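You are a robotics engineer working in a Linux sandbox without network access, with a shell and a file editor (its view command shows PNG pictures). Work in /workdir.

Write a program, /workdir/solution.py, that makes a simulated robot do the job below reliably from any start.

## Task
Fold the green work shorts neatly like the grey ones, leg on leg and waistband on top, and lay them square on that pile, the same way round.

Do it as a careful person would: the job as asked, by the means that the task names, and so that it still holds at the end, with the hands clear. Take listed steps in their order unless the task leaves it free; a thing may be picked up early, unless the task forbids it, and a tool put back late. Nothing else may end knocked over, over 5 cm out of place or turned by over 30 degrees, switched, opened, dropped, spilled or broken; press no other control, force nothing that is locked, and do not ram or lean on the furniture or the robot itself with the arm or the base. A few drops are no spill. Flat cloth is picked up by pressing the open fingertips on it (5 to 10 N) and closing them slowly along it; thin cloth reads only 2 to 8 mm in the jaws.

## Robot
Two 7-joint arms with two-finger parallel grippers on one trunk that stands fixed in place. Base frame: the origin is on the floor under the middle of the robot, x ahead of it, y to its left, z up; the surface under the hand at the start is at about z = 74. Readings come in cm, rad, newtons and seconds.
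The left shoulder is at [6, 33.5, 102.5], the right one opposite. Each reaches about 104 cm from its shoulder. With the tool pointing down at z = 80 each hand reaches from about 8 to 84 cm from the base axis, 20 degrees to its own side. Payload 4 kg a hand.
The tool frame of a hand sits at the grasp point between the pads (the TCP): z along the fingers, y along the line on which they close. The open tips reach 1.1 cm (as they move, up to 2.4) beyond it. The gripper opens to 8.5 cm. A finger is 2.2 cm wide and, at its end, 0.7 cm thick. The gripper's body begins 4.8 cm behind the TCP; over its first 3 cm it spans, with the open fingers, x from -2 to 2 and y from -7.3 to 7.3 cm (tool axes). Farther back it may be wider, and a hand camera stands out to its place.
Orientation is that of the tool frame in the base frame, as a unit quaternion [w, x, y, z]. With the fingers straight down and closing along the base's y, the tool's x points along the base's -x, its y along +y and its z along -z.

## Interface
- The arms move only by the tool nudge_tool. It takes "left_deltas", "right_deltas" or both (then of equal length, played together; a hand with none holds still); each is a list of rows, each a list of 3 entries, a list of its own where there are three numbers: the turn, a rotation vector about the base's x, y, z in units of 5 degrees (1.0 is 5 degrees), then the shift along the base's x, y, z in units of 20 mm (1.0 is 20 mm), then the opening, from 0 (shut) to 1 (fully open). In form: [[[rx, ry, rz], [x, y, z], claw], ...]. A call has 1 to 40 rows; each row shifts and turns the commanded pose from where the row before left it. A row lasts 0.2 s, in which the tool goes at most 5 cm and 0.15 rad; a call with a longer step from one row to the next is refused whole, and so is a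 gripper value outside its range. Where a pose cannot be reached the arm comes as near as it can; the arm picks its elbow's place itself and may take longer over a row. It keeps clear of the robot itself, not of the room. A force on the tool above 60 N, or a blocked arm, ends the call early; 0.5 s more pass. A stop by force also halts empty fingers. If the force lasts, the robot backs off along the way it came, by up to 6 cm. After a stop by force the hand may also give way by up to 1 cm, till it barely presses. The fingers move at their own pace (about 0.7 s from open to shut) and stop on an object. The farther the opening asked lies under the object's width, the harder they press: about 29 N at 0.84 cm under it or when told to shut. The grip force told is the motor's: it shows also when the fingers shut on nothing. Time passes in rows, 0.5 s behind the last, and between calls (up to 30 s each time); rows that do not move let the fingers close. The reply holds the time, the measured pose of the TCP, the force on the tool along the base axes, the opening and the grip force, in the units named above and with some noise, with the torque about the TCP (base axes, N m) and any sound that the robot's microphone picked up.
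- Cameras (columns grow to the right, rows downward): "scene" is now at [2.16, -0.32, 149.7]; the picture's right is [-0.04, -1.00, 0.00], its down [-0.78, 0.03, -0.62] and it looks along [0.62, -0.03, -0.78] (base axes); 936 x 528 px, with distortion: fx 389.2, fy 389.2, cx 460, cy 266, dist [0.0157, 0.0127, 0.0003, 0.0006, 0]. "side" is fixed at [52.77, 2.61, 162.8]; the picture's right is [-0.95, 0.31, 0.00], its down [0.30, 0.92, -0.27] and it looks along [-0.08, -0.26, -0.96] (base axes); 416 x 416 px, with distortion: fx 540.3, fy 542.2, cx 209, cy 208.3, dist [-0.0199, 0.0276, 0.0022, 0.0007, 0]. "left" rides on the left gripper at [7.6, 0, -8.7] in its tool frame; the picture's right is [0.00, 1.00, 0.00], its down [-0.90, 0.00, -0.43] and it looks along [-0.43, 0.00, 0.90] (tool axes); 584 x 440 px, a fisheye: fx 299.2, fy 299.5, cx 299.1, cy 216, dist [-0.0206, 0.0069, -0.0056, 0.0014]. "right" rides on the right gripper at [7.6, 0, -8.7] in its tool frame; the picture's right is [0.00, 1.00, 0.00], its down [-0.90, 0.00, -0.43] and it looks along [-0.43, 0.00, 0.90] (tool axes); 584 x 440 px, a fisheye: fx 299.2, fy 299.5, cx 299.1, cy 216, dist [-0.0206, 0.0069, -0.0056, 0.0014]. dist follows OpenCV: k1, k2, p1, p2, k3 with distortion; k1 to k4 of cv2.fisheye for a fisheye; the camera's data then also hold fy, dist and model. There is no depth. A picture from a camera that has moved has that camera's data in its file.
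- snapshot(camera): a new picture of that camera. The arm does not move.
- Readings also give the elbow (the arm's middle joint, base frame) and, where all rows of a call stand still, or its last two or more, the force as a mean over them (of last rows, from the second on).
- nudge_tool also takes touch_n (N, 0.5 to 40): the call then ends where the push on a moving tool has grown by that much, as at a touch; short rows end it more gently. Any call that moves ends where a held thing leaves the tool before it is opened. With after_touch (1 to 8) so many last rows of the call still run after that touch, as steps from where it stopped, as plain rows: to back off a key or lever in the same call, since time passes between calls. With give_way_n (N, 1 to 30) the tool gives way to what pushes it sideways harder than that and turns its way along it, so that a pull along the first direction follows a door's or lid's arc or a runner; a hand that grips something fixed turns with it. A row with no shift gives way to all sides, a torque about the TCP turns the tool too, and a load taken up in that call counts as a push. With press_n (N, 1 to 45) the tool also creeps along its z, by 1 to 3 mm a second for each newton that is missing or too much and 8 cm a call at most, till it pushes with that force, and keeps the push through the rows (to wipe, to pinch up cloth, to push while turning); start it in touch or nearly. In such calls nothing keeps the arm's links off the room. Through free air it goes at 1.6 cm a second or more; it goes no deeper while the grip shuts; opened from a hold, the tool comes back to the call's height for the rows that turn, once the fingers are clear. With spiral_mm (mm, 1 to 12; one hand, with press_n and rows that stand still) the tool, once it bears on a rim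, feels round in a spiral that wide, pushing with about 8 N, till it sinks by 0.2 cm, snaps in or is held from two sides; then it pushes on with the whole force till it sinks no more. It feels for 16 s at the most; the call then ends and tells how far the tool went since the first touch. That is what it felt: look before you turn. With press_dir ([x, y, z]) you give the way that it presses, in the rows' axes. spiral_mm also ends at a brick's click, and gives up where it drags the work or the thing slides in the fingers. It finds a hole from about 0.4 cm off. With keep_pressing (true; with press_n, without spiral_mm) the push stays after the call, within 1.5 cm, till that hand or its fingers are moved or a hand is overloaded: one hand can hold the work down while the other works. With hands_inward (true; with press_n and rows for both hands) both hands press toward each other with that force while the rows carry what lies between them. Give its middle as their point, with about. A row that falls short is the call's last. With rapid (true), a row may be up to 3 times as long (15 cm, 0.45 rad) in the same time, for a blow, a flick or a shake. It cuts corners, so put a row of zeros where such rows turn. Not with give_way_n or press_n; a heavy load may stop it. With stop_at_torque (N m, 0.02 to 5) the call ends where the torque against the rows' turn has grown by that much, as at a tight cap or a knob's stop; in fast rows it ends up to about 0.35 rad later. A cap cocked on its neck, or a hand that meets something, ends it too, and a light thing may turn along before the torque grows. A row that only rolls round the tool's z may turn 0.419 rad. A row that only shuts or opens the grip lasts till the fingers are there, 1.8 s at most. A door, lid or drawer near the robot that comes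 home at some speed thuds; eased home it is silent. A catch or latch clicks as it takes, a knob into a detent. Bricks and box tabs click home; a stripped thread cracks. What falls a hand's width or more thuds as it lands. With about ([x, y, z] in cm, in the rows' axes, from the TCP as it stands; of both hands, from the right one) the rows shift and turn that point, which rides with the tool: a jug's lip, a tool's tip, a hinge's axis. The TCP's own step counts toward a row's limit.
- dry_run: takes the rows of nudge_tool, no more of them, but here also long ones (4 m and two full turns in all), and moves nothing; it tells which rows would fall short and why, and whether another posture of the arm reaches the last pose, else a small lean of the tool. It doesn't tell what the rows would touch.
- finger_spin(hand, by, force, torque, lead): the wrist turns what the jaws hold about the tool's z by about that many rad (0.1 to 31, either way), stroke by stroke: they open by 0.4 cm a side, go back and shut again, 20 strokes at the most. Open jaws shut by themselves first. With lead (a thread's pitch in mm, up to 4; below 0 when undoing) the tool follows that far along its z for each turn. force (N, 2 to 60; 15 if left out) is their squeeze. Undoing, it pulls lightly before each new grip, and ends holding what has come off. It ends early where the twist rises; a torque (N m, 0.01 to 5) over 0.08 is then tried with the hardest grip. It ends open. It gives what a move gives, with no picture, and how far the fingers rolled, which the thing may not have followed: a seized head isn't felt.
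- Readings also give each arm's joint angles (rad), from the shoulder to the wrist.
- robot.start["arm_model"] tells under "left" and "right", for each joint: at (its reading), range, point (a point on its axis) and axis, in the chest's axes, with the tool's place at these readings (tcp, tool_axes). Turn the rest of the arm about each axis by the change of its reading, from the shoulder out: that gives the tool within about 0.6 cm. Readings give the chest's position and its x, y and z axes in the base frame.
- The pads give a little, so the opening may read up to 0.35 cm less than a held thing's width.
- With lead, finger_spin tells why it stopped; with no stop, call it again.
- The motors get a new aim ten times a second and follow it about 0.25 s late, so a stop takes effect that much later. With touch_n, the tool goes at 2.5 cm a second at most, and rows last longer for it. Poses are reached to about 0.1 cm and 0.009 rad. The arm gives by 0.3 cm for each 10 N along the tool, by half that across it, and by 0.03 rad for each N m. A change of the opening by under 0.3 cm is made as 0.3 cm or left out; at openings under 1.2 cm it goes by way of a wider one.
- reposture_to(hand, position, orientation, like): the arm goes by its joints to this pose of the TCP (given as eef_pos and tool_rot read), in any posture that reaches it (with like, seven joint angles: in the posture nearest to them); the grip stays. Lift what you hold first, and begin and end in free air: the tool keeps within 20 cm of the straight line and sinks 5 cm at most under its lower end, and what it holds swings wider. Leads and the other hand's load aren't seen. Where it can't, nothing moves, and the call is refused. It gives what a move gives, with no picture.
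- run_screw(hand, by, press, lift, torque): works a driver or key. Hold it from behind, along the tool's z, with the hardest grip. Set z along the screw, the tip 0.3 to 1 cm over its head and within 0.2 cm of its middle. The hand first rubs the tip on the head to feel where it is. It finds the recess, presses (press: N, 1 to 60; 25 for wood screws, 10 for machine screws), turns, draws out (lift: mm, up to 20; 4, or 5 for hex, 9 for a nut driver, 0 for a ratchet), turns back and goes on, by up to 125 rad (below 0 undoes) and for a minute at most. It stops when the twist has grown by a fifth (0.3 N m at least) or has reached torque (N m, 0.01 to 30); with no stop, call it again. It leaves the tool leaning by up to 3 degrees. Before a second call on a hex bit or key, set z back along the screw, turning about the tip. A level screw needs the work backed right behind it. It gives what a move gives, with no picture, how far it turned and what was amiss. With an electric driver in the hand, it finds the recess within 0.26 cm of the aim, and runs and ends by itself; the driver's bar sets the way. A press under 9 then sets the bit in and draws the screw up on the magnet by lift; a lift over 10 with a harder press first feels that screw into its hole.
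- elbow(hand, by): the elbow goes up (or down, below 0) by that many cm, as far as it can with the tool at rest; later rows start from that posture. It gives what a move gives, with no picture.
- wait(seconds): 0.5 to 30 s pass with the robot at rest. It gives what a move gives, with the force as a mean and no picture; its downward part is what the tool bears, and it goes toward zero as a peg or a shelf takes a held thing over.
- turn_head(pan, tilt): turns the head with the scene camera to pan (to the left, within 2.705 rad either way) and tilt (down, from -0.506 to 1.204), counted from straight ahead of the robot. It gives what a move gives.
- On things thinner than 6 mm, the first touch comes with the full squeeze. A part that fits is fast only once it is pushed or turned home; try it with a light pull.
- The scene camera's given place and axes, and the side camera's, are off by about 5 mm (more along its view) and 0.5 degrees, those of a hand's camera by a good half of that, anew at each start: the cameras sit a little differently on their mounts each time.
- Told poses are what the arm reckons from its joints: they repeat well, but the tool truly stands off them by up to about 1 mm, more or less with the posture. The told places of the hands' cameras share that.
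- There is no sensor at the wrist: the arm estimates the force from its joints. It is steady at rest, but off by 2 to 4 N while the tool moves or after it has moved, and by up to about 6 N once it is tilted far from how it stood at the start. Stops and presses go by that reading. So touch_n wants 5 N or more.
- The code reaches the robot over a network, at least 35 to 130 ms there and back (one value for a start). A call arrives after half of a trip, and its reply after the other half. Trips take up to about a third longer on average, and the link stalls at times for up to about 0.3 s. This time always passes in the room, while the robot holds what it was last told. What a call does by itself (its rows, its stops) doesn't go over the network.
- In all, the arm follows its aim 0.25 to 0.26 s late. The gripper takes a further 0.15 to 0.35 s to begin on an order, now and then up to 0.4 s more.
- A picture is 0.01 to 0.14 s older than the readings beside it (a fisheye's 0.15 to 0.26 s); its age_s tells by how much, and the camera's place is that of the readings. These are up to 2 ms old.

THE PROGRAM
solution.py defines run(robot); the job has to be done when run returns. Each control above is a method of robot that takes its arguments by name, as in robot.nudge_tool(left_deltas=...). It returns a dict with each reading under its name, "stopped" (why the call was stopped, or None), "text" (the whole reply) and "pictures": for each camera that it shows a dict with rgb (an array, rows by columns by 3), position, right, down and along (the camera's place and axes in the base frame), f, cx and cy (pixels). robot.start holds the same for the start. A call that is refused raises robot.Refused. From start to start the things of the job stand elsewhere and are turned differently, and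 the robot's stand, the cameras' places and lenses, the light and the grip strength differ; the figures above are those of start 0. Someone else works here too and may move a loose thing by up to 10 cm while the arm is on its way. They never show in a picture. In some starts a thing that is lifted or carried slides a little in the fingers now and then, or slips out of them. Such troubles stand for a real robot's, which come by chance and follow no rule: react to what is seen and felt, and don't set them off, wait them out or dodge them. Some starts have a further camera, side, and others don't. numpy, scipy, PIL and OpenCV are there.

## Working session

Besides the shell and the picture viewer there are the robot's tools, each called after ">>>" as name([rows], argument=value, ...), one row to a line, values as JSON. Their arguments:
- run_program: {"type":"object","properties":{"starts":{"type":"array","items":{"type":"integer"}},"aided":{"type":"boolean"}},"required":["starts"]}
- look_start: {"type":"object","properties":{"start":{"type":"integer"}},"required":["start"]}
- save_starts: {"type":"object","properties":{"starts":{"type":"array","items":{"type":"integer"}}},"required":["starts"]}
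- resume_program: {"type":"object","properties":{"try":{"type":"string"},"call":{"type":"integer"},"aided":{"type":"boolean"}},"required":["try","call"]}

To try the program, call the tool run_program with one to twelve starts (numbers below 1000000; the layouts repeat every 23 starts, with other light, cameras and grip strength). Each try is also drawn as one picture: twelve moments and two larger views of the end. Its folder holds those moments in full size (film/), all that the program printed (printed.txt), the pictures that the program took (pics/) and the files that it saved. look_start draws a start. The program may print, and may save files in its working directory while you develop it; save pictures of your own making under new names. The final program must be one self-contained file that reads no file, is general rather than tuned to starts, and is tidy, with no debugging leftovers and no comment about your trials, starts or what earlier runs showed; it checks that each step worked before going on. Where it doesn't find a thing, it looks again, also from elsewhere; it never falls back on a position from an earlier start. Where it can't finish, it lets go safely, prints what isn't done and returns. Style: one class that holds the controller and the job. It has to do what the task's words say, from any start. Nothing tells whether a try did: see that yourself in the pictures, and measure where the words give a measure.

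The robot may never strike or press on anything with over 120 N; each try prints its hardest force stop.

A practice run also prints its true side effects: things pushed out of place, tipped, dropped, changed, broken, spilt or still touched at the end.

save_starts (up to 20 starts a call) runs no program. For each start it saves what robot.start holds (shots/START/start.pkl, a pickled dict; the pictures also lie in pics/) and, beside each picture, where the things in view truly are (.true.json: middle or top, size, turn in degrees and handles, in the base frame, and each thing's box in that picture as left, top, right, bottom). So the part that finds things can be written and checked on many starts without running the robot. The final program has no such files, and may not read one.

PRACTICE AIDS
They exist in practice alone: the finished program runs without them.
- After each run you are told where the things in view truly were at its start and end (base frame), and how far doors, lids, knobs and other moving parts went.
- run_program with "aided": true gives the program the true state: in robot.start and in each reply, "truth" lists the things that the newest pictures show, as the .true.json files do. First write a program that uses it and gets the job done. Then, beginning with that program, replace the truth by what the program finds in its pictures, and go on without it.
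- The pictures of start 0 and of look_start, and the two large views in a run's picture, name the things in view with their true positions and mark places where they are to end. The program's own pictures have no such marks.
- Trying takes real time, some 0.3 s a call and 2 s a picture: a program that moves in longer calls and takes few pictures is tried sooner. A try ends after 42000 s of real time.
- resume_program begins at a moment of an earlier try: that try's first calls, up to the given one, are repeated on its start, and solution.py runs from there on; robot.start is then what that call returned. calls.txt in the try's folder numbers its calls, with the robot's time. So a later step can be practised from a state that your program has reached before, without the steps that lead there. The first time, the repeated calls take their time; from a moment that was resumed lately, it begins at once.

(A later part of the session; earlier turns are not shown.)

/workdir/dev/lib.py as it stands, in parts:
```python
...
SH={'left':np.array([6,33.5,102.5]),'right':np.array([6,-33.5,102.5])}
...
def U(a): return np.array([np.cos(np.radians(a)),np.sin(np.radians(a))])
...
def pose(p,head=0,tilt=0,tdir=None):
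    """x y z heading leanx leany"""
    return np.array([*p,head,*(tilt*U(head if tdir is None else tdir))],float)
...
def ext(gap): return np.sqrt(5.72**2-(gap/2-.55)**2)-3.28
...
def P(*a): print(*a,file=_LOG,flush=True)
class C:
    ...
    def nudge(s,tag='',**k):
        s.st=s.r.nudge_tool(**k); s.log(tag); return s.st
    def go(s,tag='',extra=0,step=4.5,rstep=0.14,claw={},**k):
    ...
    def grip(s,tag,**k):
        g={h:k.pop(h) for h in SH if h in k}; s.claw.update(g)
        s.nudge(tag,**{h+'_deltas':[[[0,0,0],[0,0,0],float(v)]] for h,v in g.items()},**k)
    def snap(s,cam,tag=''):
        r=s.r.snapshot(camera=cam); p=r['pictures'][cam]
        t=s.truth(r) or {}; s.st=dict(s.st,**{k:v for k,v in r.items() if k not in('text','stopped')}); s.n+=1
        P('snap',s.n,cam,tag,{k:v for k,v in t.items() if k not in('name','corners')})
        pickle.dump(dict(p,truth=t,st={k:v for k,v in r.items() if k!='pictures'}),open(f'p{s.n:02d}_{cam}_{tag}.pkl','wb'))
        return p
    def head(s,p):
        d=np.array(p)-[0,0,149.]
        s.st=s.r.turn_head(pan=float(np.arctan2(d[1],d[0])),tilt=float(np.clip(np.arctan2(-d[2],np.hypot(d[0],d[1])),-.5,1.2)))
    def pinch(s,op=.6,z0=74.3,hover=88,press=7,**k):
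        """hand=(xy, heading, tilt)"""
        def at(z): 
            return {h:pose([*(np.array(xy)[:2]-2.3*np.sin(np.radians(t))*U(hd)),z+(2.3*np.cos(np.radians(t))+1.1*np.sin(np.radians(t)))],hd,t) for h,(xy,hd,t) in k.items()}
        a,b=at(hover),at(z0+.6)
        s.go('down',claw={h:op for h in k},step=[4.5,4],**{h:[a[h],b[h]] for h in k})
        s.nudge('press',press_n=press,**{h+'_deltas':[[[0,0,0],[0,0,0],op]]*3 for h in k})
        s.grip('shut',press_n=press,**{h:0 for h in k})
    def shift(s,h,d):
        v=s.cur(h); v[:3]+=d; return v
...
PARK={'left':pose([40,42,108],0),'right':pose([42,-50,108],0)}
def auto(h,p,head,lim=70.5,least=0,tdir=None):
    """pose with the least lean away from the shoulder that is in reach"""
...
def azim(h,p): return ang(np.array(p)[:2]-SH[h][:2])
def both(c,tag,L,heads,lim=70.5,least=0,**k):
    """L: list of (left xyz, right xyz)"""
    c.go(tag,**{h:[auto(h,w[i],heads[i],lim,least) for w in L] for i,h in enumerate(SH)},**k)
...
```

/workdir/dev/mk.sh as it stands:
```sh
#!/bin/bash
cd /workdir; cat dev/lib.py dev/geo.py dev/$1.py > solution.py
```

```bash
cd /workdir; R=$(ls -d runs/* | tail -1); echo $R; cut -c1-260 $R/log.txt; tail -1 $R/calls.txt; python dev/top.py 3 0.16 20 100 -45 40 "$R/p*scene_flat.pkl" "r:$R/p*left_near.pkl" "r:$R/p*right_near.pkl" "r:$R/p*left_far.pkl" "r:$R/p*right_far.pkl"
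```

```text
runs/019_start126
[hang] t=62.0 real=11 | l [80.6, 19.8, 137.8] F[-1.0, -1.5, -0.8] gap 0.16 | r [86.2, -25.3, 137.9] F[0.1, 1.7, -0.3] gap 0.36 
[lay] t=67.0 real=42 | l [31.0, 13.6, 77.8] F[0.3, -1.5, 2.4] gap 0.16 | r [36.4, -31.3, 77.8] F[-0.4, 2.3, -0.7] gap 0.36 
[open] t=68.5 real=50 | l [30.9, 13.6, 77.8] F[0.1, -0.6, 0.5] gap 4.28 | r [36.4, -31.4, 77.8] F[-1.4, 0.9, -0.6] gap 4.28 
[up] t=69.7 real=53 | l [30.9, 13.6, 89.8] F[-0.7, 0.1, 0.4] gap 4.28 | r [36.5, -31.4, 89.8] F[0.4, 1.7, -1.7] gap 4.28 
snap 1 left near {'centre': [54.6, -2.9, 74.7], 'top_z': 78.6, 'own_corners': [[37.7, -31.9, 74.9], [87.6, -10.5, 75.7], [64.3, 23.0, 76.2], [29.4, 12.7, 75.1]], 'lies_open': 0.8, 'neck': [47.2, 18.5, 74.3]}
snap 2 right near {'centre': [54.6, -2.9, 74.7], 'top_z': 78.6, 'own_corners': [[37.7, -31.9, 74.9], [87.6, -10.5, 75.7], [64.3, 23.0, 76.2], [29.4, 12.7, 75.1]], 'lies_open': 0.8, 'neck': [47.2, 18.5, 74.3]}
near [29.71875 13.375  ] [ 0.85949    -0.51115256] [ 33.35 -31.75] [0.85057874 0.52584771]
snap 3 scene flat {'centre': [54.6, -2.9, 74.7], 'top_z': 78.6, 'own_corners': [[37.7, -31.9, 74.9], [87.6, -10.5, 75.7], [64.3, 23.0, 76.2], [29.4, 12.7, 75.1]], 'lies_open': 0.8, 'neck': [47.2, 18.5, 74.3]}
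[look] t=74.6 real=58 | l [64.9, 20.4, 89.0] F[-1.6, 0.2, -0.1] gap 4.28 | r [85.9, -10.3, 89.0] F[-0.7, -0.4, -1.8] gap 4.28 
snap 4 left far {'centre': [54.6, -2.9, 74.7], 'top_z': 78.6, 'own_corners': [[37.7, -31.9, 74.9], [87.6, -10.5, 75.7], [64.3, 23.0, 76.2], [29.4, 12.7, 75.1]], 'lies_open': 0.8, 'neck': [47.2, 18.5, 74.3]}
snap 5 right far {'centre': [54.6, -2.9, 74.7], 'top_z': 78.6, 'own_corners': [[37.7, -31.9, 74.9], [87.6, -10.5, 75.7], [64.3, 23.0, 76.2], [29.4, 12.7, 75.1]], 'lies_open': 0.8, 'neck': [47.2, 18.5, 74.3]}
far [64.54375 23.76875] [-0.36824095 -0.92973039] [ 87.225  -10.0125] [-0.99949026  0.03192526]
39 74.9 s snapshot
```

View /workdir/out/a.png

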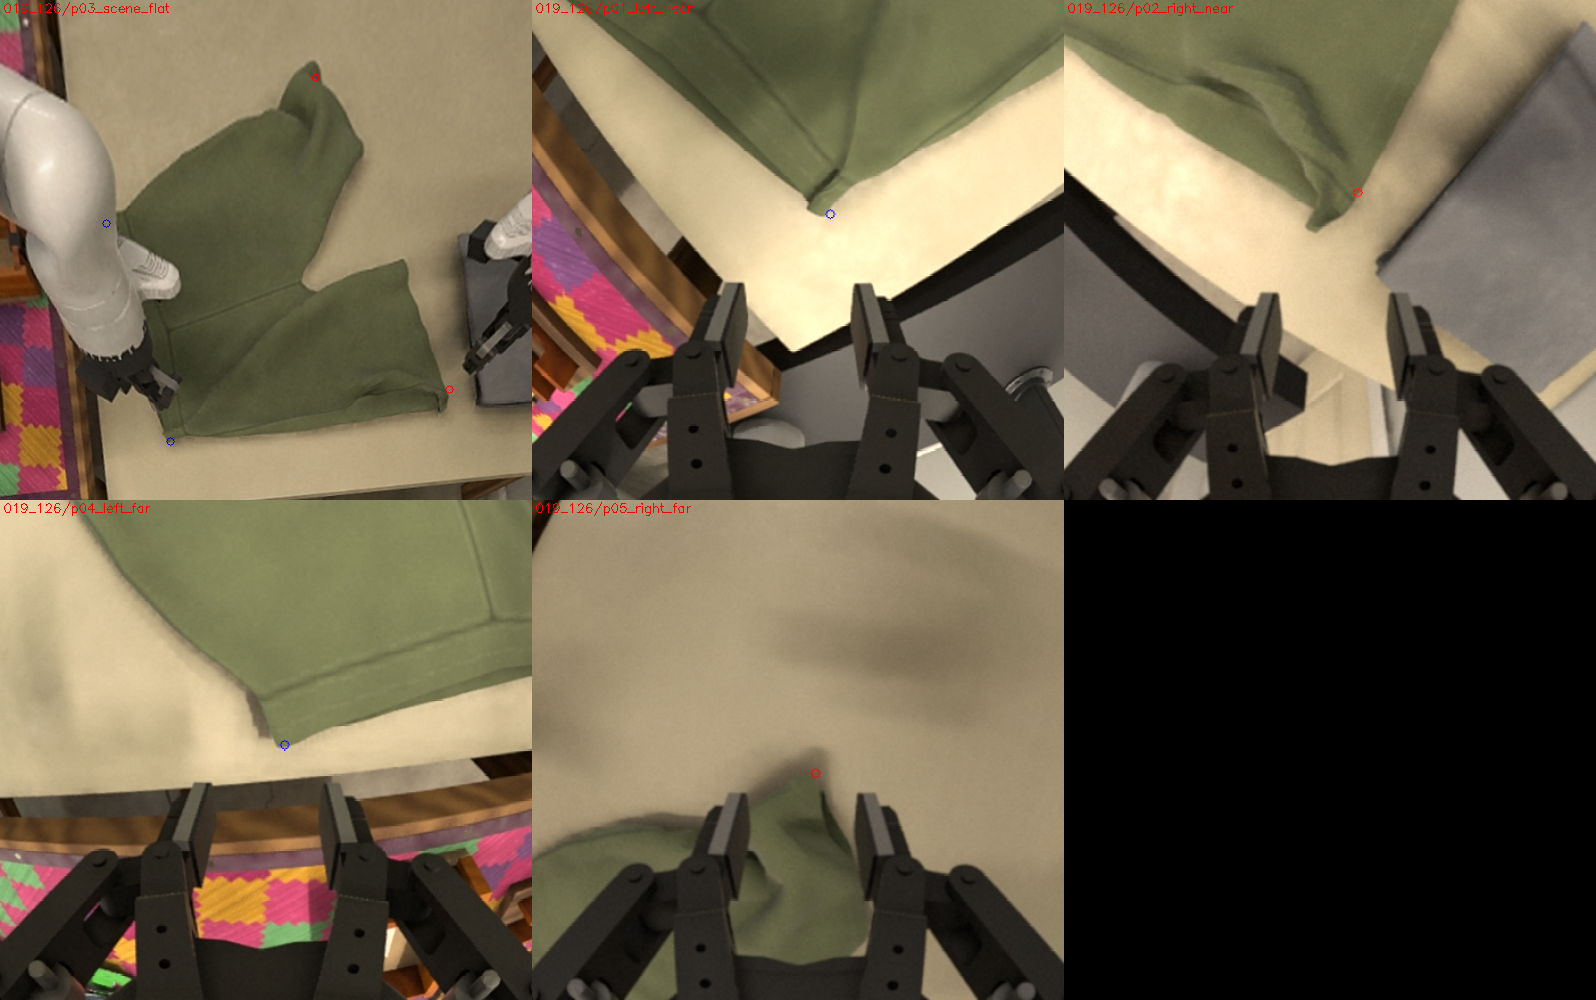

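```bash
cd /workdir; cat > dev/e15.py <<'EOF'
def run(robot):
    c=C(robot)
    A=np.array([64.5,23.8])+1.8*np.array([-.37,-.93]); B=np.array([87.2,-10.])+1.5*np.array([-1,0.]); a=np.array([29.7,13.4])+1.8*np.array([.86,-.51]); b=np.array([33.35,-31.75])+1.5*np.array([.85,.52])
    t=np.hypot(*auto('right',[*B,77],0)[4:])
    c.pinch(op=.5,left=(A,-70,0),right=(B,azim('right',B),t))
    B1=A+45*(B-A)/np.linalg.norm(B-A); m=(a+A)/2
    d=U(-70); B0=m+d*44.5+U(20)*28  # where the far hem corner belongs
    def arc(p,q,f,r): return [*((p+q)/2+(p-q)/2*np.cos(f)),77.6+r*np.sin(f)]
    L=[(arc(A,a,f,13),arc(B0,b,f,19)) for f in np.radians([25,55,90,125,155,170,180])]
    L=[(l,r) for l,r in L]; P(np.round(L,1), [np.linalg.norm(np.subtract(*w)) for w in L])
    both(c,'fold',L,(-70,45),step=3.5)
    c.grip('open',left=.5,right=.5)
    c.go('up',**{h:c.shift(h,[0,0,12]) for h in SH})
    c.snap('left','folded'); c.snap('right','folded')
    c.go('away',**{h:PARK[h] for h in SH}); c.head([45,0,74]); c.snap('scene','folded')
EOF
bash dev/mk.sh e15
```

```text
(no output)
```

>>> resume_program(try="019_start126", call=39, aided=true)

```text
start 126: the program ran to its end; ended at 98 s after 11 calls; force stops 0; side effects: none; picture: runs/020_start126/film.png
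truly, at the start (base frame, cm): green shorts middle [44.3, -2.2, 77.3], its own corners (two of the hem, then the upper outer ends) [[39.4, -1.7, 74.1], [41.4, -13.4, 74.1], [52.4, -13.4, 74.4], [53.1, 1.7, 74.3]], the middle of its top edge [47.3, -9.5, 74.1], 19% lying open; folded grey shorts middle [50.1, -50.3, 76.4], turned -83.0 degrees; folded grey shorts middle [48.4, -52.0, 74.8], turned -85.0 degrees; notched end middle [34.3, 38.5, 82.5], turned -84.0 degrees; sample box middle [52.6, 40.9, 82.6], turned -84.0 degrees; plain end middle [33.8, 43.3, 82.5], turned -84.0 degrees
truly, at the end (base frame, cm): green shorts middle [40.8, -7.5, 74.9], its own corners (two of the hem, then the upper outer ends) [[37.9, -31.9, 74.6], [35.9, -32.4, 78.2], [29.6, 13.2, 77.1], [29.9, 13.0, 75.0]], the middle of its top edge [46.6, 18.2, 75.6], 41% lying open; plain end middle [33.8, 43.3, 82.5], turned -84.0 degrees; notched end middle [34.3, 38.5, 82.5], turned -84.0 degrees; sample box middle [52.6, 40.9, 82.6], turned -84.0 degrees; folded grey shorts middle [50.1, -50.3, 76.4], turned -83.0 degrees; plywood back middle [33.3, 61.4, 81.1], turned -84.0 degrees; folded grey shorts middle [48.4, -52.0, 74.8], turned -85.0 degrees; three-socket carton middle [56.2, 67.7, 82.9], turned -122.0 degrees; four-switch carton middle [48.5, 72.8, 81.5], turned 60.0 degrees
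```

```bash
cd /workdir; R=$(ls -d runs/* | tail -1); echo $R; cut -c1-260 $R/log.txt; tail -1 $R/calls.txt; python dev/top.py 3 0.12 20 75 -45 30 "$R/p*scene_folded.pkl" "r:$R/p*left_folded.pkl" "r:$R/p*right_folded.pkl"
```

```text
runs/020_start126
[down] t=77.1 real=4 | l [63.8, 22.1, 77.2] F[-0.4, -0.5, 1.1] gap 4.28 | r [84.8, -10.3, 77.5] F[-0.6, 1.5, -1.0] gap 4.28 
[press] t=78.3 real=12 | l [63.8, 22.1, 76.7] F[-0.2, -0.4, 2.3] gap 4.28 | r [85.1, -10.2, 76.8] F[-1.2, -0.2, 2.4] gap 4.28 
[shut] t=83.9 real=82 | l [63.8, 22.1, 76.7] F[-2.1, -0.2, 6.7] gap 0.79 | r [85.6, -10.2, 77.0] F[-0.4, 0.0, 7.6] gap 0.4 
[[[ 62.3  21.7  83.1]
  [ 86.5 -15.7  85.6]]

 [[ 56.9  20.1  88.2]
  [ 77.5 -18.4  93.2]]

 [[ 47.5  17.3  90.6]
  [ 61.8 -23.   96.6]]

 [[ 38.2  14.5  88.2]
  [ 46.2 -27.6  93.2]]

 [[ 32.8  12.9  83.1]
  [ 37.2 -30.2  85.6]]

 [[ 31.5  12.6  79.9]
  [ 35.  -30.8  80.9]]

 [[ 31.2  12.5  77.6]
  [ 34.6 -31.   77.6]]] [np.float64(44.5938221832785), np.float64(43.86341740358385), np.float64(43.14307584314382), np.float64(43.13114052856172), np.float64(43.45054846015576), np.float64(43.560292257246594), np.float64(43.583029185681895)]
[fold] t=89.6 real=150 | l [31.2, 12.6, 77.3] F[-0.7, 2.2, 2.4] gap 0.79 | r [34.5, -30.9, 77.3] F[0.3, 0.9, 14.7] gap 0.36 
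[open] t=92.3 real=183 | l [31.2, 12.6, 77.2] F[-0.3, 0.6, 1.7] gap 4.28 | r [34.5, -30.9, 77.5] F[-1.1, 0.5, -1.1] gap 4.19 
[up] t=93.6 real=196 | l [31.2, 12.5, 89.3] F[0.1, 0.2, 1.0] gap 4.28 | r [34.5, -31.0, 88.9] F[-0.8, 0.3, -0.3] gap 4.25 
snap 1 left folded {'centre': [40.8, -7.5, 74.9], 'top_z': 78.3, 'own_corners': [[37.9, -31.9, 74.6], [35.9, -32.4, 78.2], [29.6, 13.2, 77.1], [29.9, 13.0, 75.0]], 'lies_open': 0.41, 'neck': [46.6, 18.2, 75.6]}
snap 2 right folded {'centre': [40.8, -7.5, 74.9], 'top_z': 78.3, 'own_corners': [[37.9, -31.9, 74.6], [35.9, -32.4, 78.2], [29.6, 13.2, 77.1], [29.9, 13.0, 75.0]], 'lies_open': 0.41, 'neck': [46.6, 18.2, 75.6]}
[away] t=96.5 real=203 | l [40.0, 42.1, 108.0] F[-1.1, 0.5, 0.8] gap 4.32 | r [41.9, -49.9, 108.0] F[-1.2, 0.9, -0.8] gap 4.25 
snap 3 scene folded {'centre': [40.8, -7.5, 74.9], 'top_z': 78.3, 'own_corners': [[37.9, -31.9, 74.6], [35.9, -32.4, 78.2], [29.6, 13.2, 77.1], [29.9, 13.0, 75.0]], 'lies_open': 0.41, 'neck': [46.6, 18.2, 75.6]}
50 97.8 s snapshot
```

View /workdir/out/a.png

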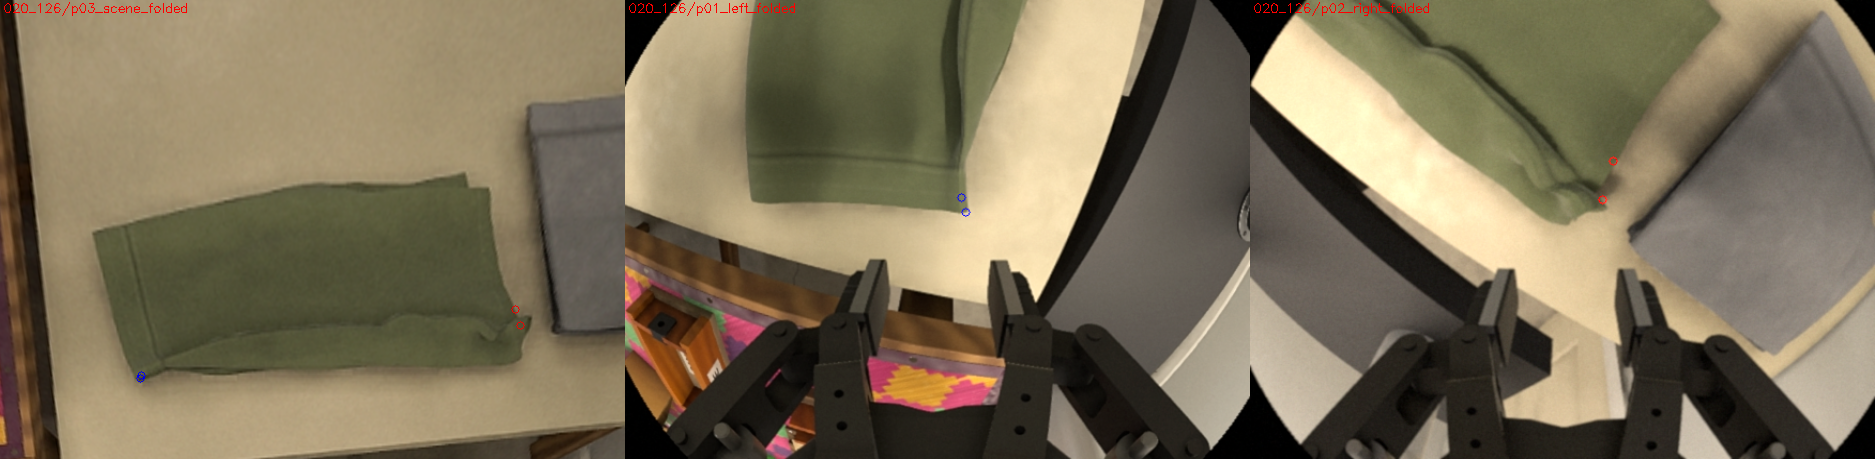

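```bash
cd /workdir; cat > dev/e16.py <<'EOF'
def run(robot):
    c=C(robot)
    z=75.9+ext(8.5)
    c.go('down',claw={'left':1,'right':1},left=[pose([42,3,90],5),pose([42,3,z],5)],right=[pose([43,-22,90],5),pose([43,-22,z],5)],step=[4.5,3])
    c.snap('left','s0')
    c.go('sweep',left=pose([33,2,z],5),right=pose([34,-22.5,z],5),step=2); c.snap('left','s1')
    c.go('sweep',left=[pose([26,1,z],5),pose([26,1,z+10],5)],right=[pose([28,-23,z],5),auto('right',[30,-23,z+10],5)],step=[2,4])
    c.go('away',**{h:PARK[h] for h in SH}); c.head([45,0,74]); c.snap('scene','swept')
EOF
bash dev/mk.sh e16
```

```text
(no output)
```

>>> resume_program(try="020_start126", call=50, aided=true)

```text
start 126: the program ran to its end; ended at 110 s after 8 calls; force stops 0; side effects: none; picture: runs/021_start126/film.png
truly, at the start (base frame, cm): green shorts middle [44.3, -2.2, 77.3], its own corners (two of the hem, then the upper outer ends) [[39.4, -1.7, 74.1], [41.4, -13.4, 74.1], [52.4, -13.4, 74.4], [53.1, 1.7, 74.3]], the middle of its top edge [47.3, -9.5, 74.1], 19% lying open; folded grey shorts middle [50.1, -50.3, 76.4], turned -83.0 degrees; folded grey shorts middle [48.4, -52.0, 74.8], turned -85.0 degrees; notched end middle [34.3, 38.5, 82.5], turned -84.0 degrees; sample box middle [52.6, 40.9, 82.6], turned -84.0 degrees; plain end middle [33.8, 43.3, 82.5], turned -84.0 degrees
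truly, at the end (base frame, cm): green shorts middle [40.4, -7.5, 74.8], its own corners (two of the hem, then the upper outer ends) [[37.8, -31.8, 74.6], [27.6, -33.5, 75.3], [29.0, 13.0, 76.3], [29.9, 13.1, 75.0]], the middle of its top edge [46.6, 18.2, 75.6], 48% lying open; plain end middle [33.8, 43.3, 82.5], turned -84.0 degrees; notched end middle [34.3, 38.5, 82.5], turned -84.0 degrees; sample box middle [52.6, 40.9, 82.6], turned -84.0 degrees; folded grey shorts middle [50.1, -50.3, 76.4], turned -83.0 degrees; folded grey shorts middle [48.4, -52.0, 74.8], turned -85.0 degrees; plywood back middle [33.3, 61.4, 81.1], turned -84.0 degrees; three-socket carton middle [56.2, 67.7, 82.9], turned -122.0 degrees; four-switch carton middle [48.5, 72.8, 81.5], turned 60.0 degrees
```

```bash
cd /workdir; R=$(ls -d runs/* | tail -1); echo $R; cut -c1-260 $R/log.txt; tail -1 $R/calls.txt; python dev/top.py 3 0.12 15 75 -45 30 "r:$R/p*left_s0.pkl" "r:$R/p*left_s1.pkl" "$R/p*scene_swept.pkl"
```

```text
runs/021_start126
[down] t=101.4 real=7 | l [42.0, 2.9, 76.9] F[-0.9, 0.2, 0.9] gap 8.51 | r [43.0, -22.0, 76.9] F[-0.4, 1.3, 0.1] gap 8.51 
snap 1 left s0 {'centre': [40.8, -7.5, 74.9], 'top_z': 78.3, 'own_corners': [[37.9, -31.9, 74.6], [35.9, -32.4, 78.2], [29.6, 13.2, 77.1], [29.9, 13.0, 75.0]], 'lies_open': 0.41, 'neck': [46.6, 18.2, 75.6]}
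[sweep] t=103.2 real=26 | l [33.0, 2.1, 77.0] F[-0.2, 0.1, 1.2] gap 8.51 | r [34.0, -22.5, 77.1] F[0.5, 0.0, -0.5] gap 8.51 
snap 2 left s1 {'centre': [40.4, -7.5, 74.8], 'top_z': 77.4, 'own_corners': [[37.8, -31.8, 74.6], [27.7, -33.5, 75.4], [29.0, 13.0, 76.3], [29.9, 13.1, 75.0]], 'lies_open': 0.48, 'neck': [46.6, 18.2, 75.6]}
[sweep] t=105.4 real=46 | l [26.0, 1.0, 87.0] F[-1.0, 0.9, 0.5] gap 8.51 | r [30.0, -23.0, 87.0] F[-0.6, -0.1, 0.2] gap 8.51 
[away] t=108.3 real=50 | l [40.0, 42.1, 108.1] F[-1.1, -0.1, 1.5] gap 8.51 | r [42.0, -50.0, 107.9] F[-0.6, 0.0, 0.5] gap 8.51 
snap 3 scene swept {'centre': [40.4, -7.5, 74.8], 'top_z': 77.4, 'own_corners': [[37.8, -31.8, 74.6], [27.6, -33.5, 75.3], [29.0, 13.0, 76.3], [29.9, 13.1, 75.0]], 'lies_open': 0.48, 'neck': [46.6, 18.2, 75.6]}
58 109.6 s snapshot
```

View /workdir/out/a.png

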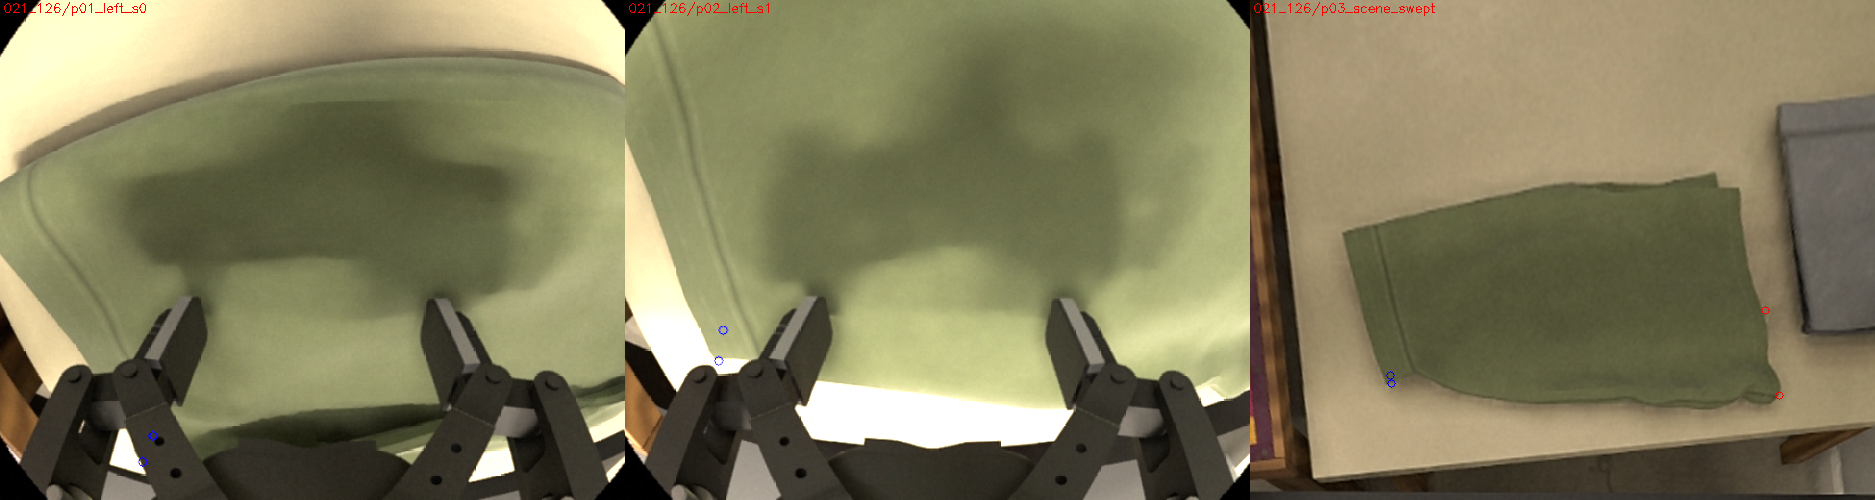

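```bash
cd /workdir; cat >> dev/lib.py <<'EOF'
def cycle(name,n):
    import os
    f='/workdir/dev/cnt_'+name; k=int(open(f).read()) if os.path.exists(f) else 0
    open(f,'w').write(str(k+1)); return k%n
EOF
cat > dev/e17.py <<'EOF'
def run(robot):
    c=C(robot); v=cycle('e17',3); h='left'
    T=np.array([28.8,13.4]); 
    if v==0:
        p=T+2.4*U(-29.5); c.go('pre',left=pose([*p,90],-29.5),claw={h:1})
        c.go('down',left=pose([*p,74.2+ext(8.5)],-29.5),step=4); c.snap(h,'open')
        c.nudge('press',press_n=7,left_deltas=[[[0,0,0],[0,0,0],1]]*3)
        c.grip('shut',press_n=7,left=0)
    else:
        tilt={1:12,2:28}[v]; gap=7; e=U(15.5); n=U(-74.5)
        # outer fingertip on the table, 0.8 cm outside the waist edge
        q=T+9*e-1.0*n; s,co=np.sin(np.radians(tilt)),np.cos(np.radians(tilt))
        p=q+n*(gap/2*co-ext(gap)*s); z=74.15+ext(gap)*co+(gap/2+.7)*s
        c.go('pre',left=pose([*p,90],15.5,tilt,-74.5),claw={h:gap/8.5})
        c.go('down',left=pose([*p,z],15.5,tilt,-74.5),step=4); c.snap(h,'open')
        rows=[];g0=gap
        for g in np.linspace(gap,0,11)[1:]:
            dz=(ext(g)-ext(g0))*co+(g-g0)/2*s; dn=-(ext(g)-ext(g0))*s; g0=g
            rows.append([[0,0,0],[*(n*dn/2),dz/2],g/8.5])
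        c.claw[h]=0; c.nudge('shut',left_deltas=rows+[[[0,0,0],[0,0,0],0]]*3)
    c.snap(h,'held')
    c.go('lift',left=c.shift(h,[0,0,9]),extra=1); c.snap(h,'lift'); c.snap('scene','lift')
EOF
bash dev/mk.sh e17
```

```text
(no output)
```

>>> resume_program(try="021_start126", call=58, aided=true)

```text
start 126: the program ran to its end; ended at 120 s after 9 calls; force stops 0; side effects: ws shorts is still touched; picture: runs/022_start126/film.png
truly, at the start (base frame, cm): green shorts middle [44.3, -2.2, 77.3], its own corners (two of the hem, then the upper outer ends) [[39.4, -1.7, 74.1], [41.4, -13.4, 74.1], [52.4, -13.4, 74.4], [53.1, 1.7, 74.3]], the middle of its top edge [47.3, -9.5, 74.1], 19% lying open; folded grey shorts middle [50.1, -50.3, 76.4], turned -83.0 degrees; folded grey shorts middle [48.4, -52.0, 74.8], turned -85.0 degrees; notched end middle [34.3, 38.5, 82.5], turned -84.0 degrees; sample box middle [52.6, 40.9, 82.6], turned -84.0 degrees; plain end middle [33.8, 43.3, 82.5], turned -84.0 degrees
truly, at the end (base frame, cm): green shorts middle [39.4, -5.3, 76.5], its own corners (two of the hem, then the upper outer ends) [[36.4, -29.4, 74.7], [25.5, -28.9, 75.6], [29.0, 13.0, 86.6], [30.4, 12.6, 84.9]], the middle of its top edge [40.8, 18.7, 75.8], 43% lying open; notched end middle [34.3, 38.5, 82.5], turned -84.0 degrees; plain end middle [33.8, 43.3, 82.5], turned -84.0 degrees; folded grey shorts middle [50.1, -50.3, 76.4], turned -83.0 degrees; folded grey shorts middle [48.4, -52.0, 74.8], turned -85.0 degrees; sample box middle [52.6, 40.9, 82.6], turned -84.0 degrees
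```

>>> resume_program(try="021_start126", call=58, aided=true)

```text
start 126: the program ran to its end; ended at 130 s after 8 calls; force stops 0; side effects: ws shorts is still touched; picture: runs/023_start126/film.png
truly, at the start (base frame, cm): green shorts middle [44.3, -2.2, 77.3], its own corners (two of the hem, then the upper outer ends) [[39.4, -1.7, 74.1], [41.4, -13.4, 74.1], [52.4, -13.4, 74.4], [53.1, 1.7, 74.3]], the middle of its top edge [47.3, -9.5, 74.1], 19% lying open; folded grey shorts middle [50.1, -50.3, 76.4], turned -83.0 degrees; folded grey shorts middle [48.4, -52.0, 74.8], turned -85.0 degrees; notched end middle [34.3, 38.5, 82.5], turned -84.0 degrees; sample box middle [52.6, 40.9, 82.6], turned -84.0 degrees; plain end middle [33.8, 43.3, 82.5], turned -84.0 degrees
truly, at the end (base frame, cm): green shorts middle [40.4, -7.5, 75.4], its own corners (two of the hem, then the upper outer ends) [[37.8, -31.8, 74.6], [27.8, -33.4, 75.5], [31.3, 13.6, 79.2], [30.2, 13.0, 75.2]], the middle of its top edge [43.8, 17.2, 77.7], 46% lying open; notched end middle [34.3, 38.5, 82.5], turned -84.0 degrees; plain end middle [33.8, 43.3, 82.5], turned -84.0 degrees; sample box middle [52.6, 40.9, 82.6], turned -84.0 degrees; folded grey shorts middle [50.1, -50.3, 76.4], turned -83.0 degrees; folded grey shorts middle [48.4, -52.0, 74.8], turned -85.0 degrees
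```

>>> resume_program(try="021_start126", call=58, aided=true)

```text
start 126: the program ran to its end; ended at 119 s after 8 calls; force stops 0; side effects: ws shorts is still touched; picture: runs/024_start126/film.png
truly, at the start (base frame, cm): green shorts middle [44.3, -2.2, 77.3], its own corners (two of the hem, then the upper outer ends) [[39.4, -1.7, 74.1], [41.4, -13.4, 74.1], [52.4, -13.4, 74.4], [53.1, 1.7, 74.3]], the middle of its top edge [47.3, -9.5, 74.1], 19% lying open; folded grey shorts middle [50.1, -50.3, 76.4], turned -83.0 degrees; folded grey shorts middle [48.4, -52.0, 74.8], turned -85.0 degrees; notched end middle [34.3, 38.5, 82.5], turned -84.0 degrees; sample box middle [52.6, 40.9, 82.6], turned -84.0 degrees; plain end middle [33.8, 43.3, 82.5], turned -84.0 degrees
truly, at the end (base frame, cm): green shorts middle [40.4, -7.3, 75.6], its own corners (two of the hem, then the upper outer ends) [[37.8, -31.8, 74.6], [27.9, -33.0, 75.4], [30.0, 13.8, 80.5], [29.9, 12.9, 75.1]], the middle of its top edge [43.7, 17.2, 77.9], 46% lying open; notched end middle [34.3, 38.5, 82.5], turned -84.0 degrees; plain end middle [33.8, 43.3, 82.5], turned -84.0 degrees; sample box middle [52.6, 40.9, 82.6], turned -84.0 degrees; folded grey shorts middle [50.1, -50.3, 76.4], turned -83.0 degrees; folded grey shorts middle [48.4, -52.0, 74.8], turned -85.0 degrees
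```

```bash
cd /workdir; A=(); for R in $(ls -d runs/* | tail -3); do echo $R; grep -v -e open -e "left lift" -e pre $R/log.txt| cut -c1-200 ; A+=("r:$R/p*left_open.pkl" "r:$R/p*left_held.pkl" "r:$R/p*left_lift.pkl"); done; python dev/top.py 3 0.15 15 75 -45 30 "${A[@]}"
```

```text
runs/022_start126
[down] t=113.7 real=8 | l [31.0, 12.2, 75.3] F[-1.5, -1.1, 3.7] gap 8.51 | r [42.0, -50.0, 107.9] F[0.2, -0.3, 0.1] gap 8.51 
[shut] t=118.6 real=48 | l [31.0, 12.1, 76.6] F[0.9, -2.4, 7.8] gap 0.76 | r [42.0, -50.0, 107.9] F[0.2, -0.1, 0.3] gap 8.51 
[lift] t=120.0 real=60 | l [30.8, 12.3, 85.4] F[-0.4, 0.4, -1.2] gap 0.76 | r [42.0, -50.0, 107.9] F[0.3, 0.0, 0.4] gap 8.51 
runs/023_start126
[down] t=113.3 real=3 | l [38.0, 13.8, 76.6] F[-1.0, -1.0, 0.9] gap 7.04 | r [42.0, -50.0, 107.9] F[-0.4, -0.1, 0.2] gap 8.51 
[shut] t=128.4 real=90 | l [38.0, 14.0, 76.9] F[-1.5, 0.9, 5.4] gap 1.08 | r [42.0, -50.0, 107.9] F[-0.3, 0.1, 0.4] gap 8.51 
[lift] t=129.9 real=116 | l [38.0, 14.0, 85.7] F[-0.1, -1.5, -0.1] gap 1.04 | r [42.0, -50.0, 107.9] F[-0.8, 0.2, 0.2] gap 8.51 
runs/024_start126
[down] t=113.4 real=5 | l [37.9, 14.5, 77.5] F[-0.9, -0.9, 1.0] gap 7.04 | r [42.0, -50.0, 107.9] F[-0.5, 0.4, 0.3] gap 8.51 
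[shut] t=117.6 real=58 | l [37.8, 14.9, 76.8] F[-1.2, 0.9, 9.3] gap 0.4 | r [42.0, -50.0, 107.9] F[-0.4, 0.5, 0.3] gap 8.51 
[lift] t=119.2 real=83 | l [37.8, 14.8, 85.6] F[-0.3, -0.9, 1.2] gap 0.29 | r [42.0, -50.0, 107.9] F[-0.8, 0.2, 0.4] gap 8.51 
```

View /workdir/out/a.png

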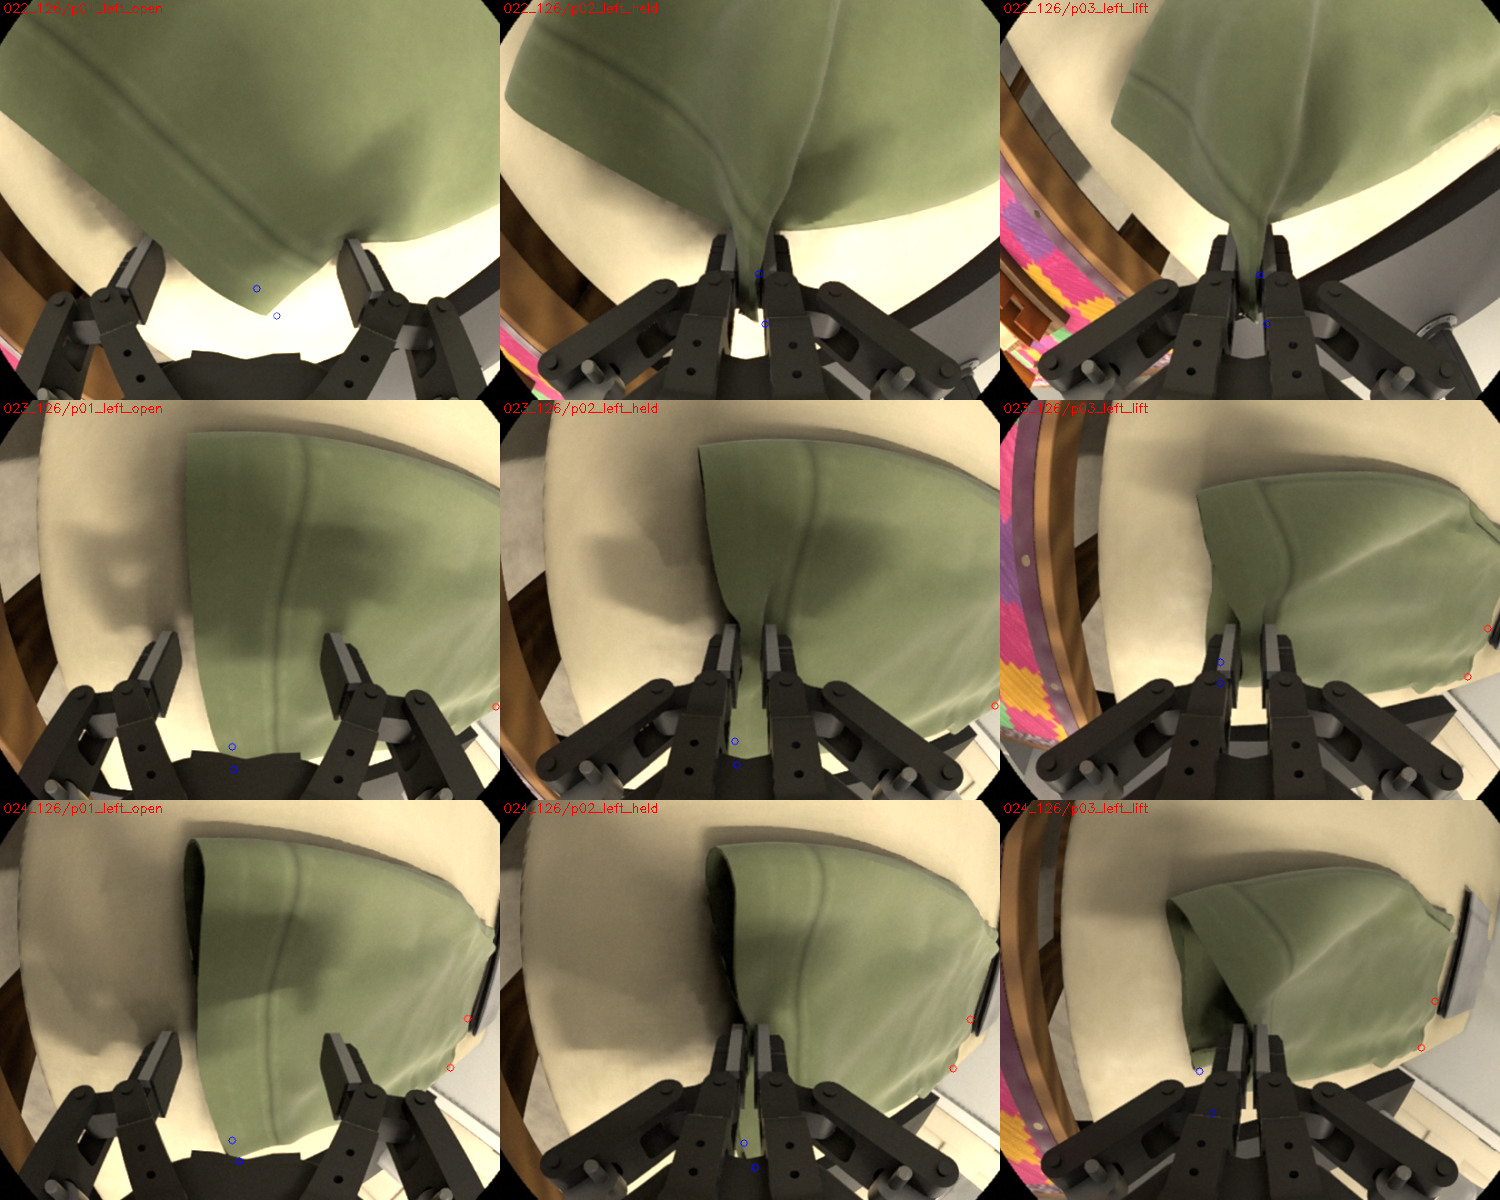

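```bash
cd /workdir; cat >> dev/lib.py <<'EOF'
def edge_pose(q,inward,tilt,gap,head,clear=.8,z0=74.2):
    n=U(inward); s,co=np.sin(np.radians(tilt)),np.cos(np.radians(tilt))
    p=np.array(q)-clear*n+n*(gap/2*co-ext(gap)*s)
    return pose([*p,z0+ext(gap)*co+(gap/2+.7)*s],head,tilt,inward)
def edge_pinch(c,h,q,inward,tilt,head,gap=8.4,press=9,**k):
    v=edge_pose(q,inward,tilt,gap,head,**k); u=v.copy(); u[2]+=10
    c.go('pre',claw={h:gap/8.5},step=[4.5,4],**{h:[u,v]})
    c.nudge('press',press_n=press,**{h+'_deltas':[[[0,0,0],[0,0,0],gap/8.5]]*4}); c.snap(h,'open')
    c.grip('shut',press_n=press,**{h:0}); c.snap(h,'held')
EOF
cat > dev/e18.py <<'EOF'
def run(robot):
    c=C(robot); v=cycle('e18',2); h='left'
    edge_pinch(c,h,np.array([28.8,13.4])+8*U(15.5),-74.5,[9,18][v],15.5,clear=.5)
    c.go('lift',left=c.shift(h,[0,0,9]),extra=1); c.snap(h,'lift'); c.snap('scene','lift')
EOF
bash dev/mk.sh e18
```

```text
(no output)
```

>>> resume_program(try="021_start126", call=58, aided=true)

```text
start 126: the program ran to its end; ended at 120 s after 8 calls; force stops 0; side effects: ws shorts is still touched; picture: runs/025_start126/film.png
truly, at the start (base frame, cm): green shorts middle [44.3, -2.2, 77.3], its own corners (two of the hem, then the upper outer ends) [[39.4, -1.7, 74.1], [41.4, -13.4, 74.1], [52.4, -13.4, 74.4], [53.1, 1.7, 74.3]], the middle of its top edge [47.3, -9.5, 74.1], 19% lying open; folded grey shorts middle [50.1, -50.3, 76.4], turned -83.0 degrees; folded grey shorts middle [48.4, -52.0, 74.8], turned -85.0 degrees; notched end middle [34.3, 38.5, 82.5], turned -84.0 degrees; sample box middle [52.6, 40.9, 82.6], turned -84.0 degrees; plain end middle [33.8, 43.3, 82.5], turned -84.0 degrees
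truly, at the end (base frame, cm): green shorts middle [40.0, -5.8, 76.6], its own corners (two of the hem, then the upper outer ends) [[37.7, -30.1, 74.6], [28.0, -31.6, 75.5], [29.8, 13.5, 83.7], [30.9, 13.7, 82.2]], the middle of its top edge [41.8, 18.4, 79.8], 44% lying open; notched end middle [34.3, 38.5, 82.5], turned -84.0 degrees; plain end middle [33.8, 43.3, 82.5], turned -84.0 degrees; folded grey shorts middle [50.1, -50.3, 76.4], turned -83.0 degrees; sample box middle [52.6, 40.9, 82.6], turned -84.0 degrees; folded grey shorts middle [48.4, -52.0, 74.8], turned -85.0 degrees
```

>>> resume_program(try="021_start126", call=58, aided=true)

```text
start 126: the program ran to its end; ended at 120 s after 8 calls; force stops 0; side effects: ws shorts is still touched; picture: runs/026_start126/film.png
truly, at the start (base frame, cm): green shorts middle [44.3, -2.2, 77.3], its own corners (two of the hem, then the upper outer ends) [[39.4, -1.7, 74.1], [41.4, -13.4, 74.1], [52.4, -13.4, 74.4], [53.1, 1.7, 74.3]], the middle of its top edge [47.3, -9.5, 74.1], 19% lying open; folded grey shorts middle [50.1, -50.3, 76.4], turned -83.0 degrees; folded grey shorts middle [48.4, -52.0, 74.8], turned -85.0 degrees; notched end middle [34.3, 38.5, 82.5], turned -84.0 degrees; sample box middle [52.6, 40.9, 82.6], turned -84.0 degrees; plain end middle [33.8, 43.3, 82.5], turned -84.0 degrees
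truly, at the end (base frame, cm): green shorts middle [40.1, -6.7, 76.4], its own corners (two of the hem, then the upper outer ends) [[37.7, -31.2, 74.7], [27.8, -32.0, 75.5], [30.0, 13.3, 83.6], [30.8, 12.8, 81.5]], the middle of its top edge [41.8, 17.9, 78.8], 44% lying open; notched end middle [34.3, 38.5, 82.5], turned -84.0 degrees; plain end middle [33.8, 43.3, 82.5], turned -84.0 degrees; folded grey shorts middle [50.1, -50.3, 76.4], turned -83.0 degrees; sample box middle [52.6, 40.9, 82.6], turned -84.0 degrees; folded grey shorts middle [48.4, -52.0, 74.8], turned -85.0 degrees
```

```bash
cd /workdir; A=(); for R in $(ls -d runs/* | tail -2); do echo $R; grep -v -e open -e "left lift" -e "\[pre\]" $R/log.txt| cut -c1-200 ; A+=("r:$R/p*left_open.pkl" "r:$R/p*left_held.pkl" "r:$R/p*left_lift.pkl"); done; python dev/top.py 3 0.17 15 75 -45 30 "${A[@]}"
```

```text
runs/025_start126
[press] t=114.8 real=27 | l [37.5, 12.3, 75.7] F[-0.7, 3.4, 9.4] gap 8.57 | r [42.0, -50.0, 107.9] F[0.6, 0.0, -0.3] gap 8.51 
[shut] t=117.8 real=70 | l [37.7, 11.9, 76.7] F[1.0, -2.7, 11.7] gap 1.08 | r [42.0, -50.0, 107.9] F[-0.2, -0.2, -0.1] gap 8.51 
[lift] t=119.2 real=89 | l [37.5, 12.3, 85.2] F[-0.9, -1.1, 0.3] gap 1.04 | r [42.0, -50.0, 107.9] F[-0.4, -0.2, -0.4] gap 8.51 
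runs/026_start126
[press] t=114.3 real=17 | l [37.3, 12.5, 76.3] F[-1.6, 2.6, 7.8] gap 8.6 | r [42.0, -50.0, 107.9] F[-0.1, 0.1, 0.6] gap 8.51 
[shut] t=118.1 real=65 | l [37.5, 12.3, 76.8] F[0.4, 1.0, 11.5] gap 0.65 | r [42.0, -50.0, 107.9] F[0.0, 0.2, 0.6] gap 8.51 
[lift] t=119.9 real=91 | l [37.3, 12.3, 85.4] F[0.4, -0.3, 0.3] gap 0.49 | r [42.0, -50.0, 107.9] F[-0.3, 0.6, 0.8] gap 8.51 
```

View /workdir/out/a.png

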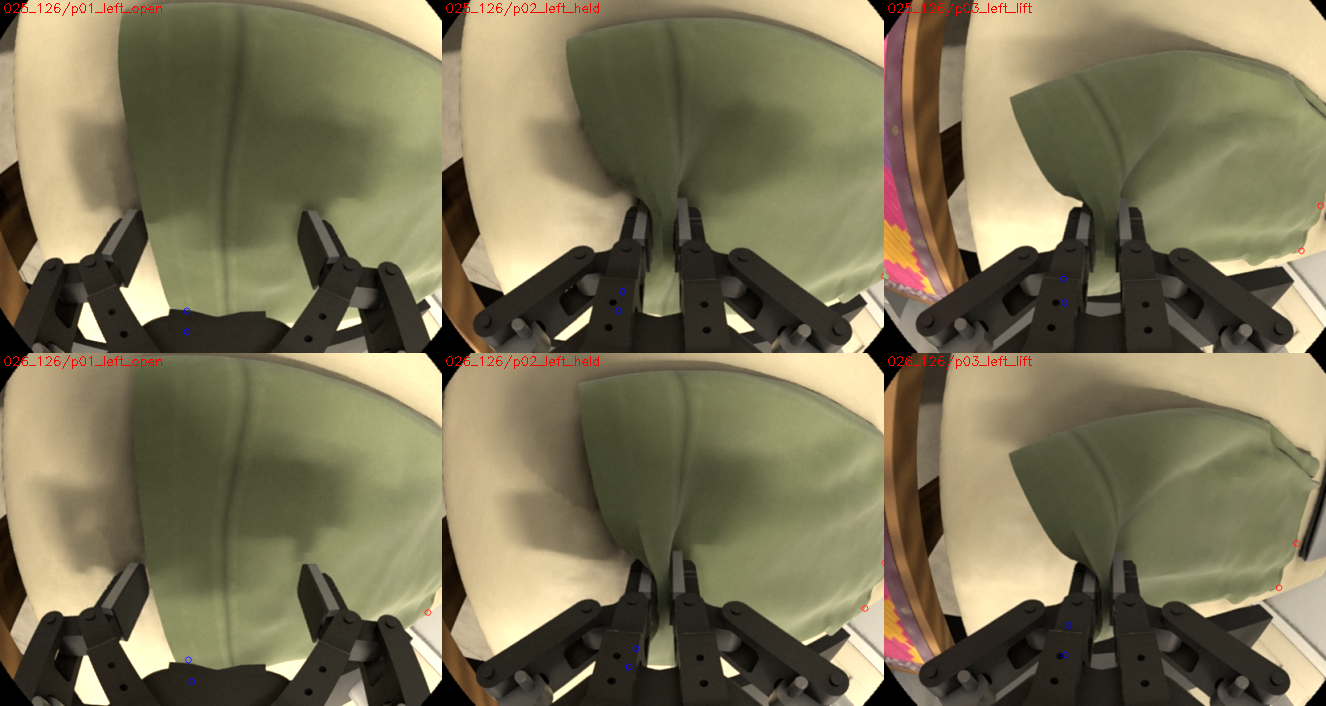

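```bash
cd /workdir; tail -3 runs/025_start126/calls.txt; cat > dev/e19.py <<'EOF'
def run(robot):
    c=C(robot); h='left'; d=U(-74.5); p0=np.array([37.5,12.3])-4*d
    c.go('back',left=pose([*p0,83],15.5,9,-74.5),step=3)
    R=23
    L=[pose([*(p0+d*R*(1-np.cos(f))),79+15*np.sin(f)],15.5,t,-74.5) for f,t in zip(np.radians([40,65,90,115,140,160]),[5,0,0,-5,-10,-15])]
    L=[auto(h,v[:3],15.5) if np.linalg.norm(v[:2]-SH[h][:2])>62 else v for v in L]
    c.go('fold',left=L,step=3.5); c.snap('scene','mid'); c.snap('side','mid')
    c.go('fold',left=auto(h,[*(p0+d*2*R),79],15.5),step=3); c.snap('side','down')
    c.grip('open',left=.6); c.go('up',left=c.shift(h,[0,0,10])); c.snap(h,'up')
    c.go('away',left=PARK[h]); c.head([48,-15,74]); c.snap('scene','pack')
EOF
bash dev/mk.sh e19
```

```text
64 119.2 s nudge_tool
65 119.3 s snapshot
66 119.5 s snapshot
```

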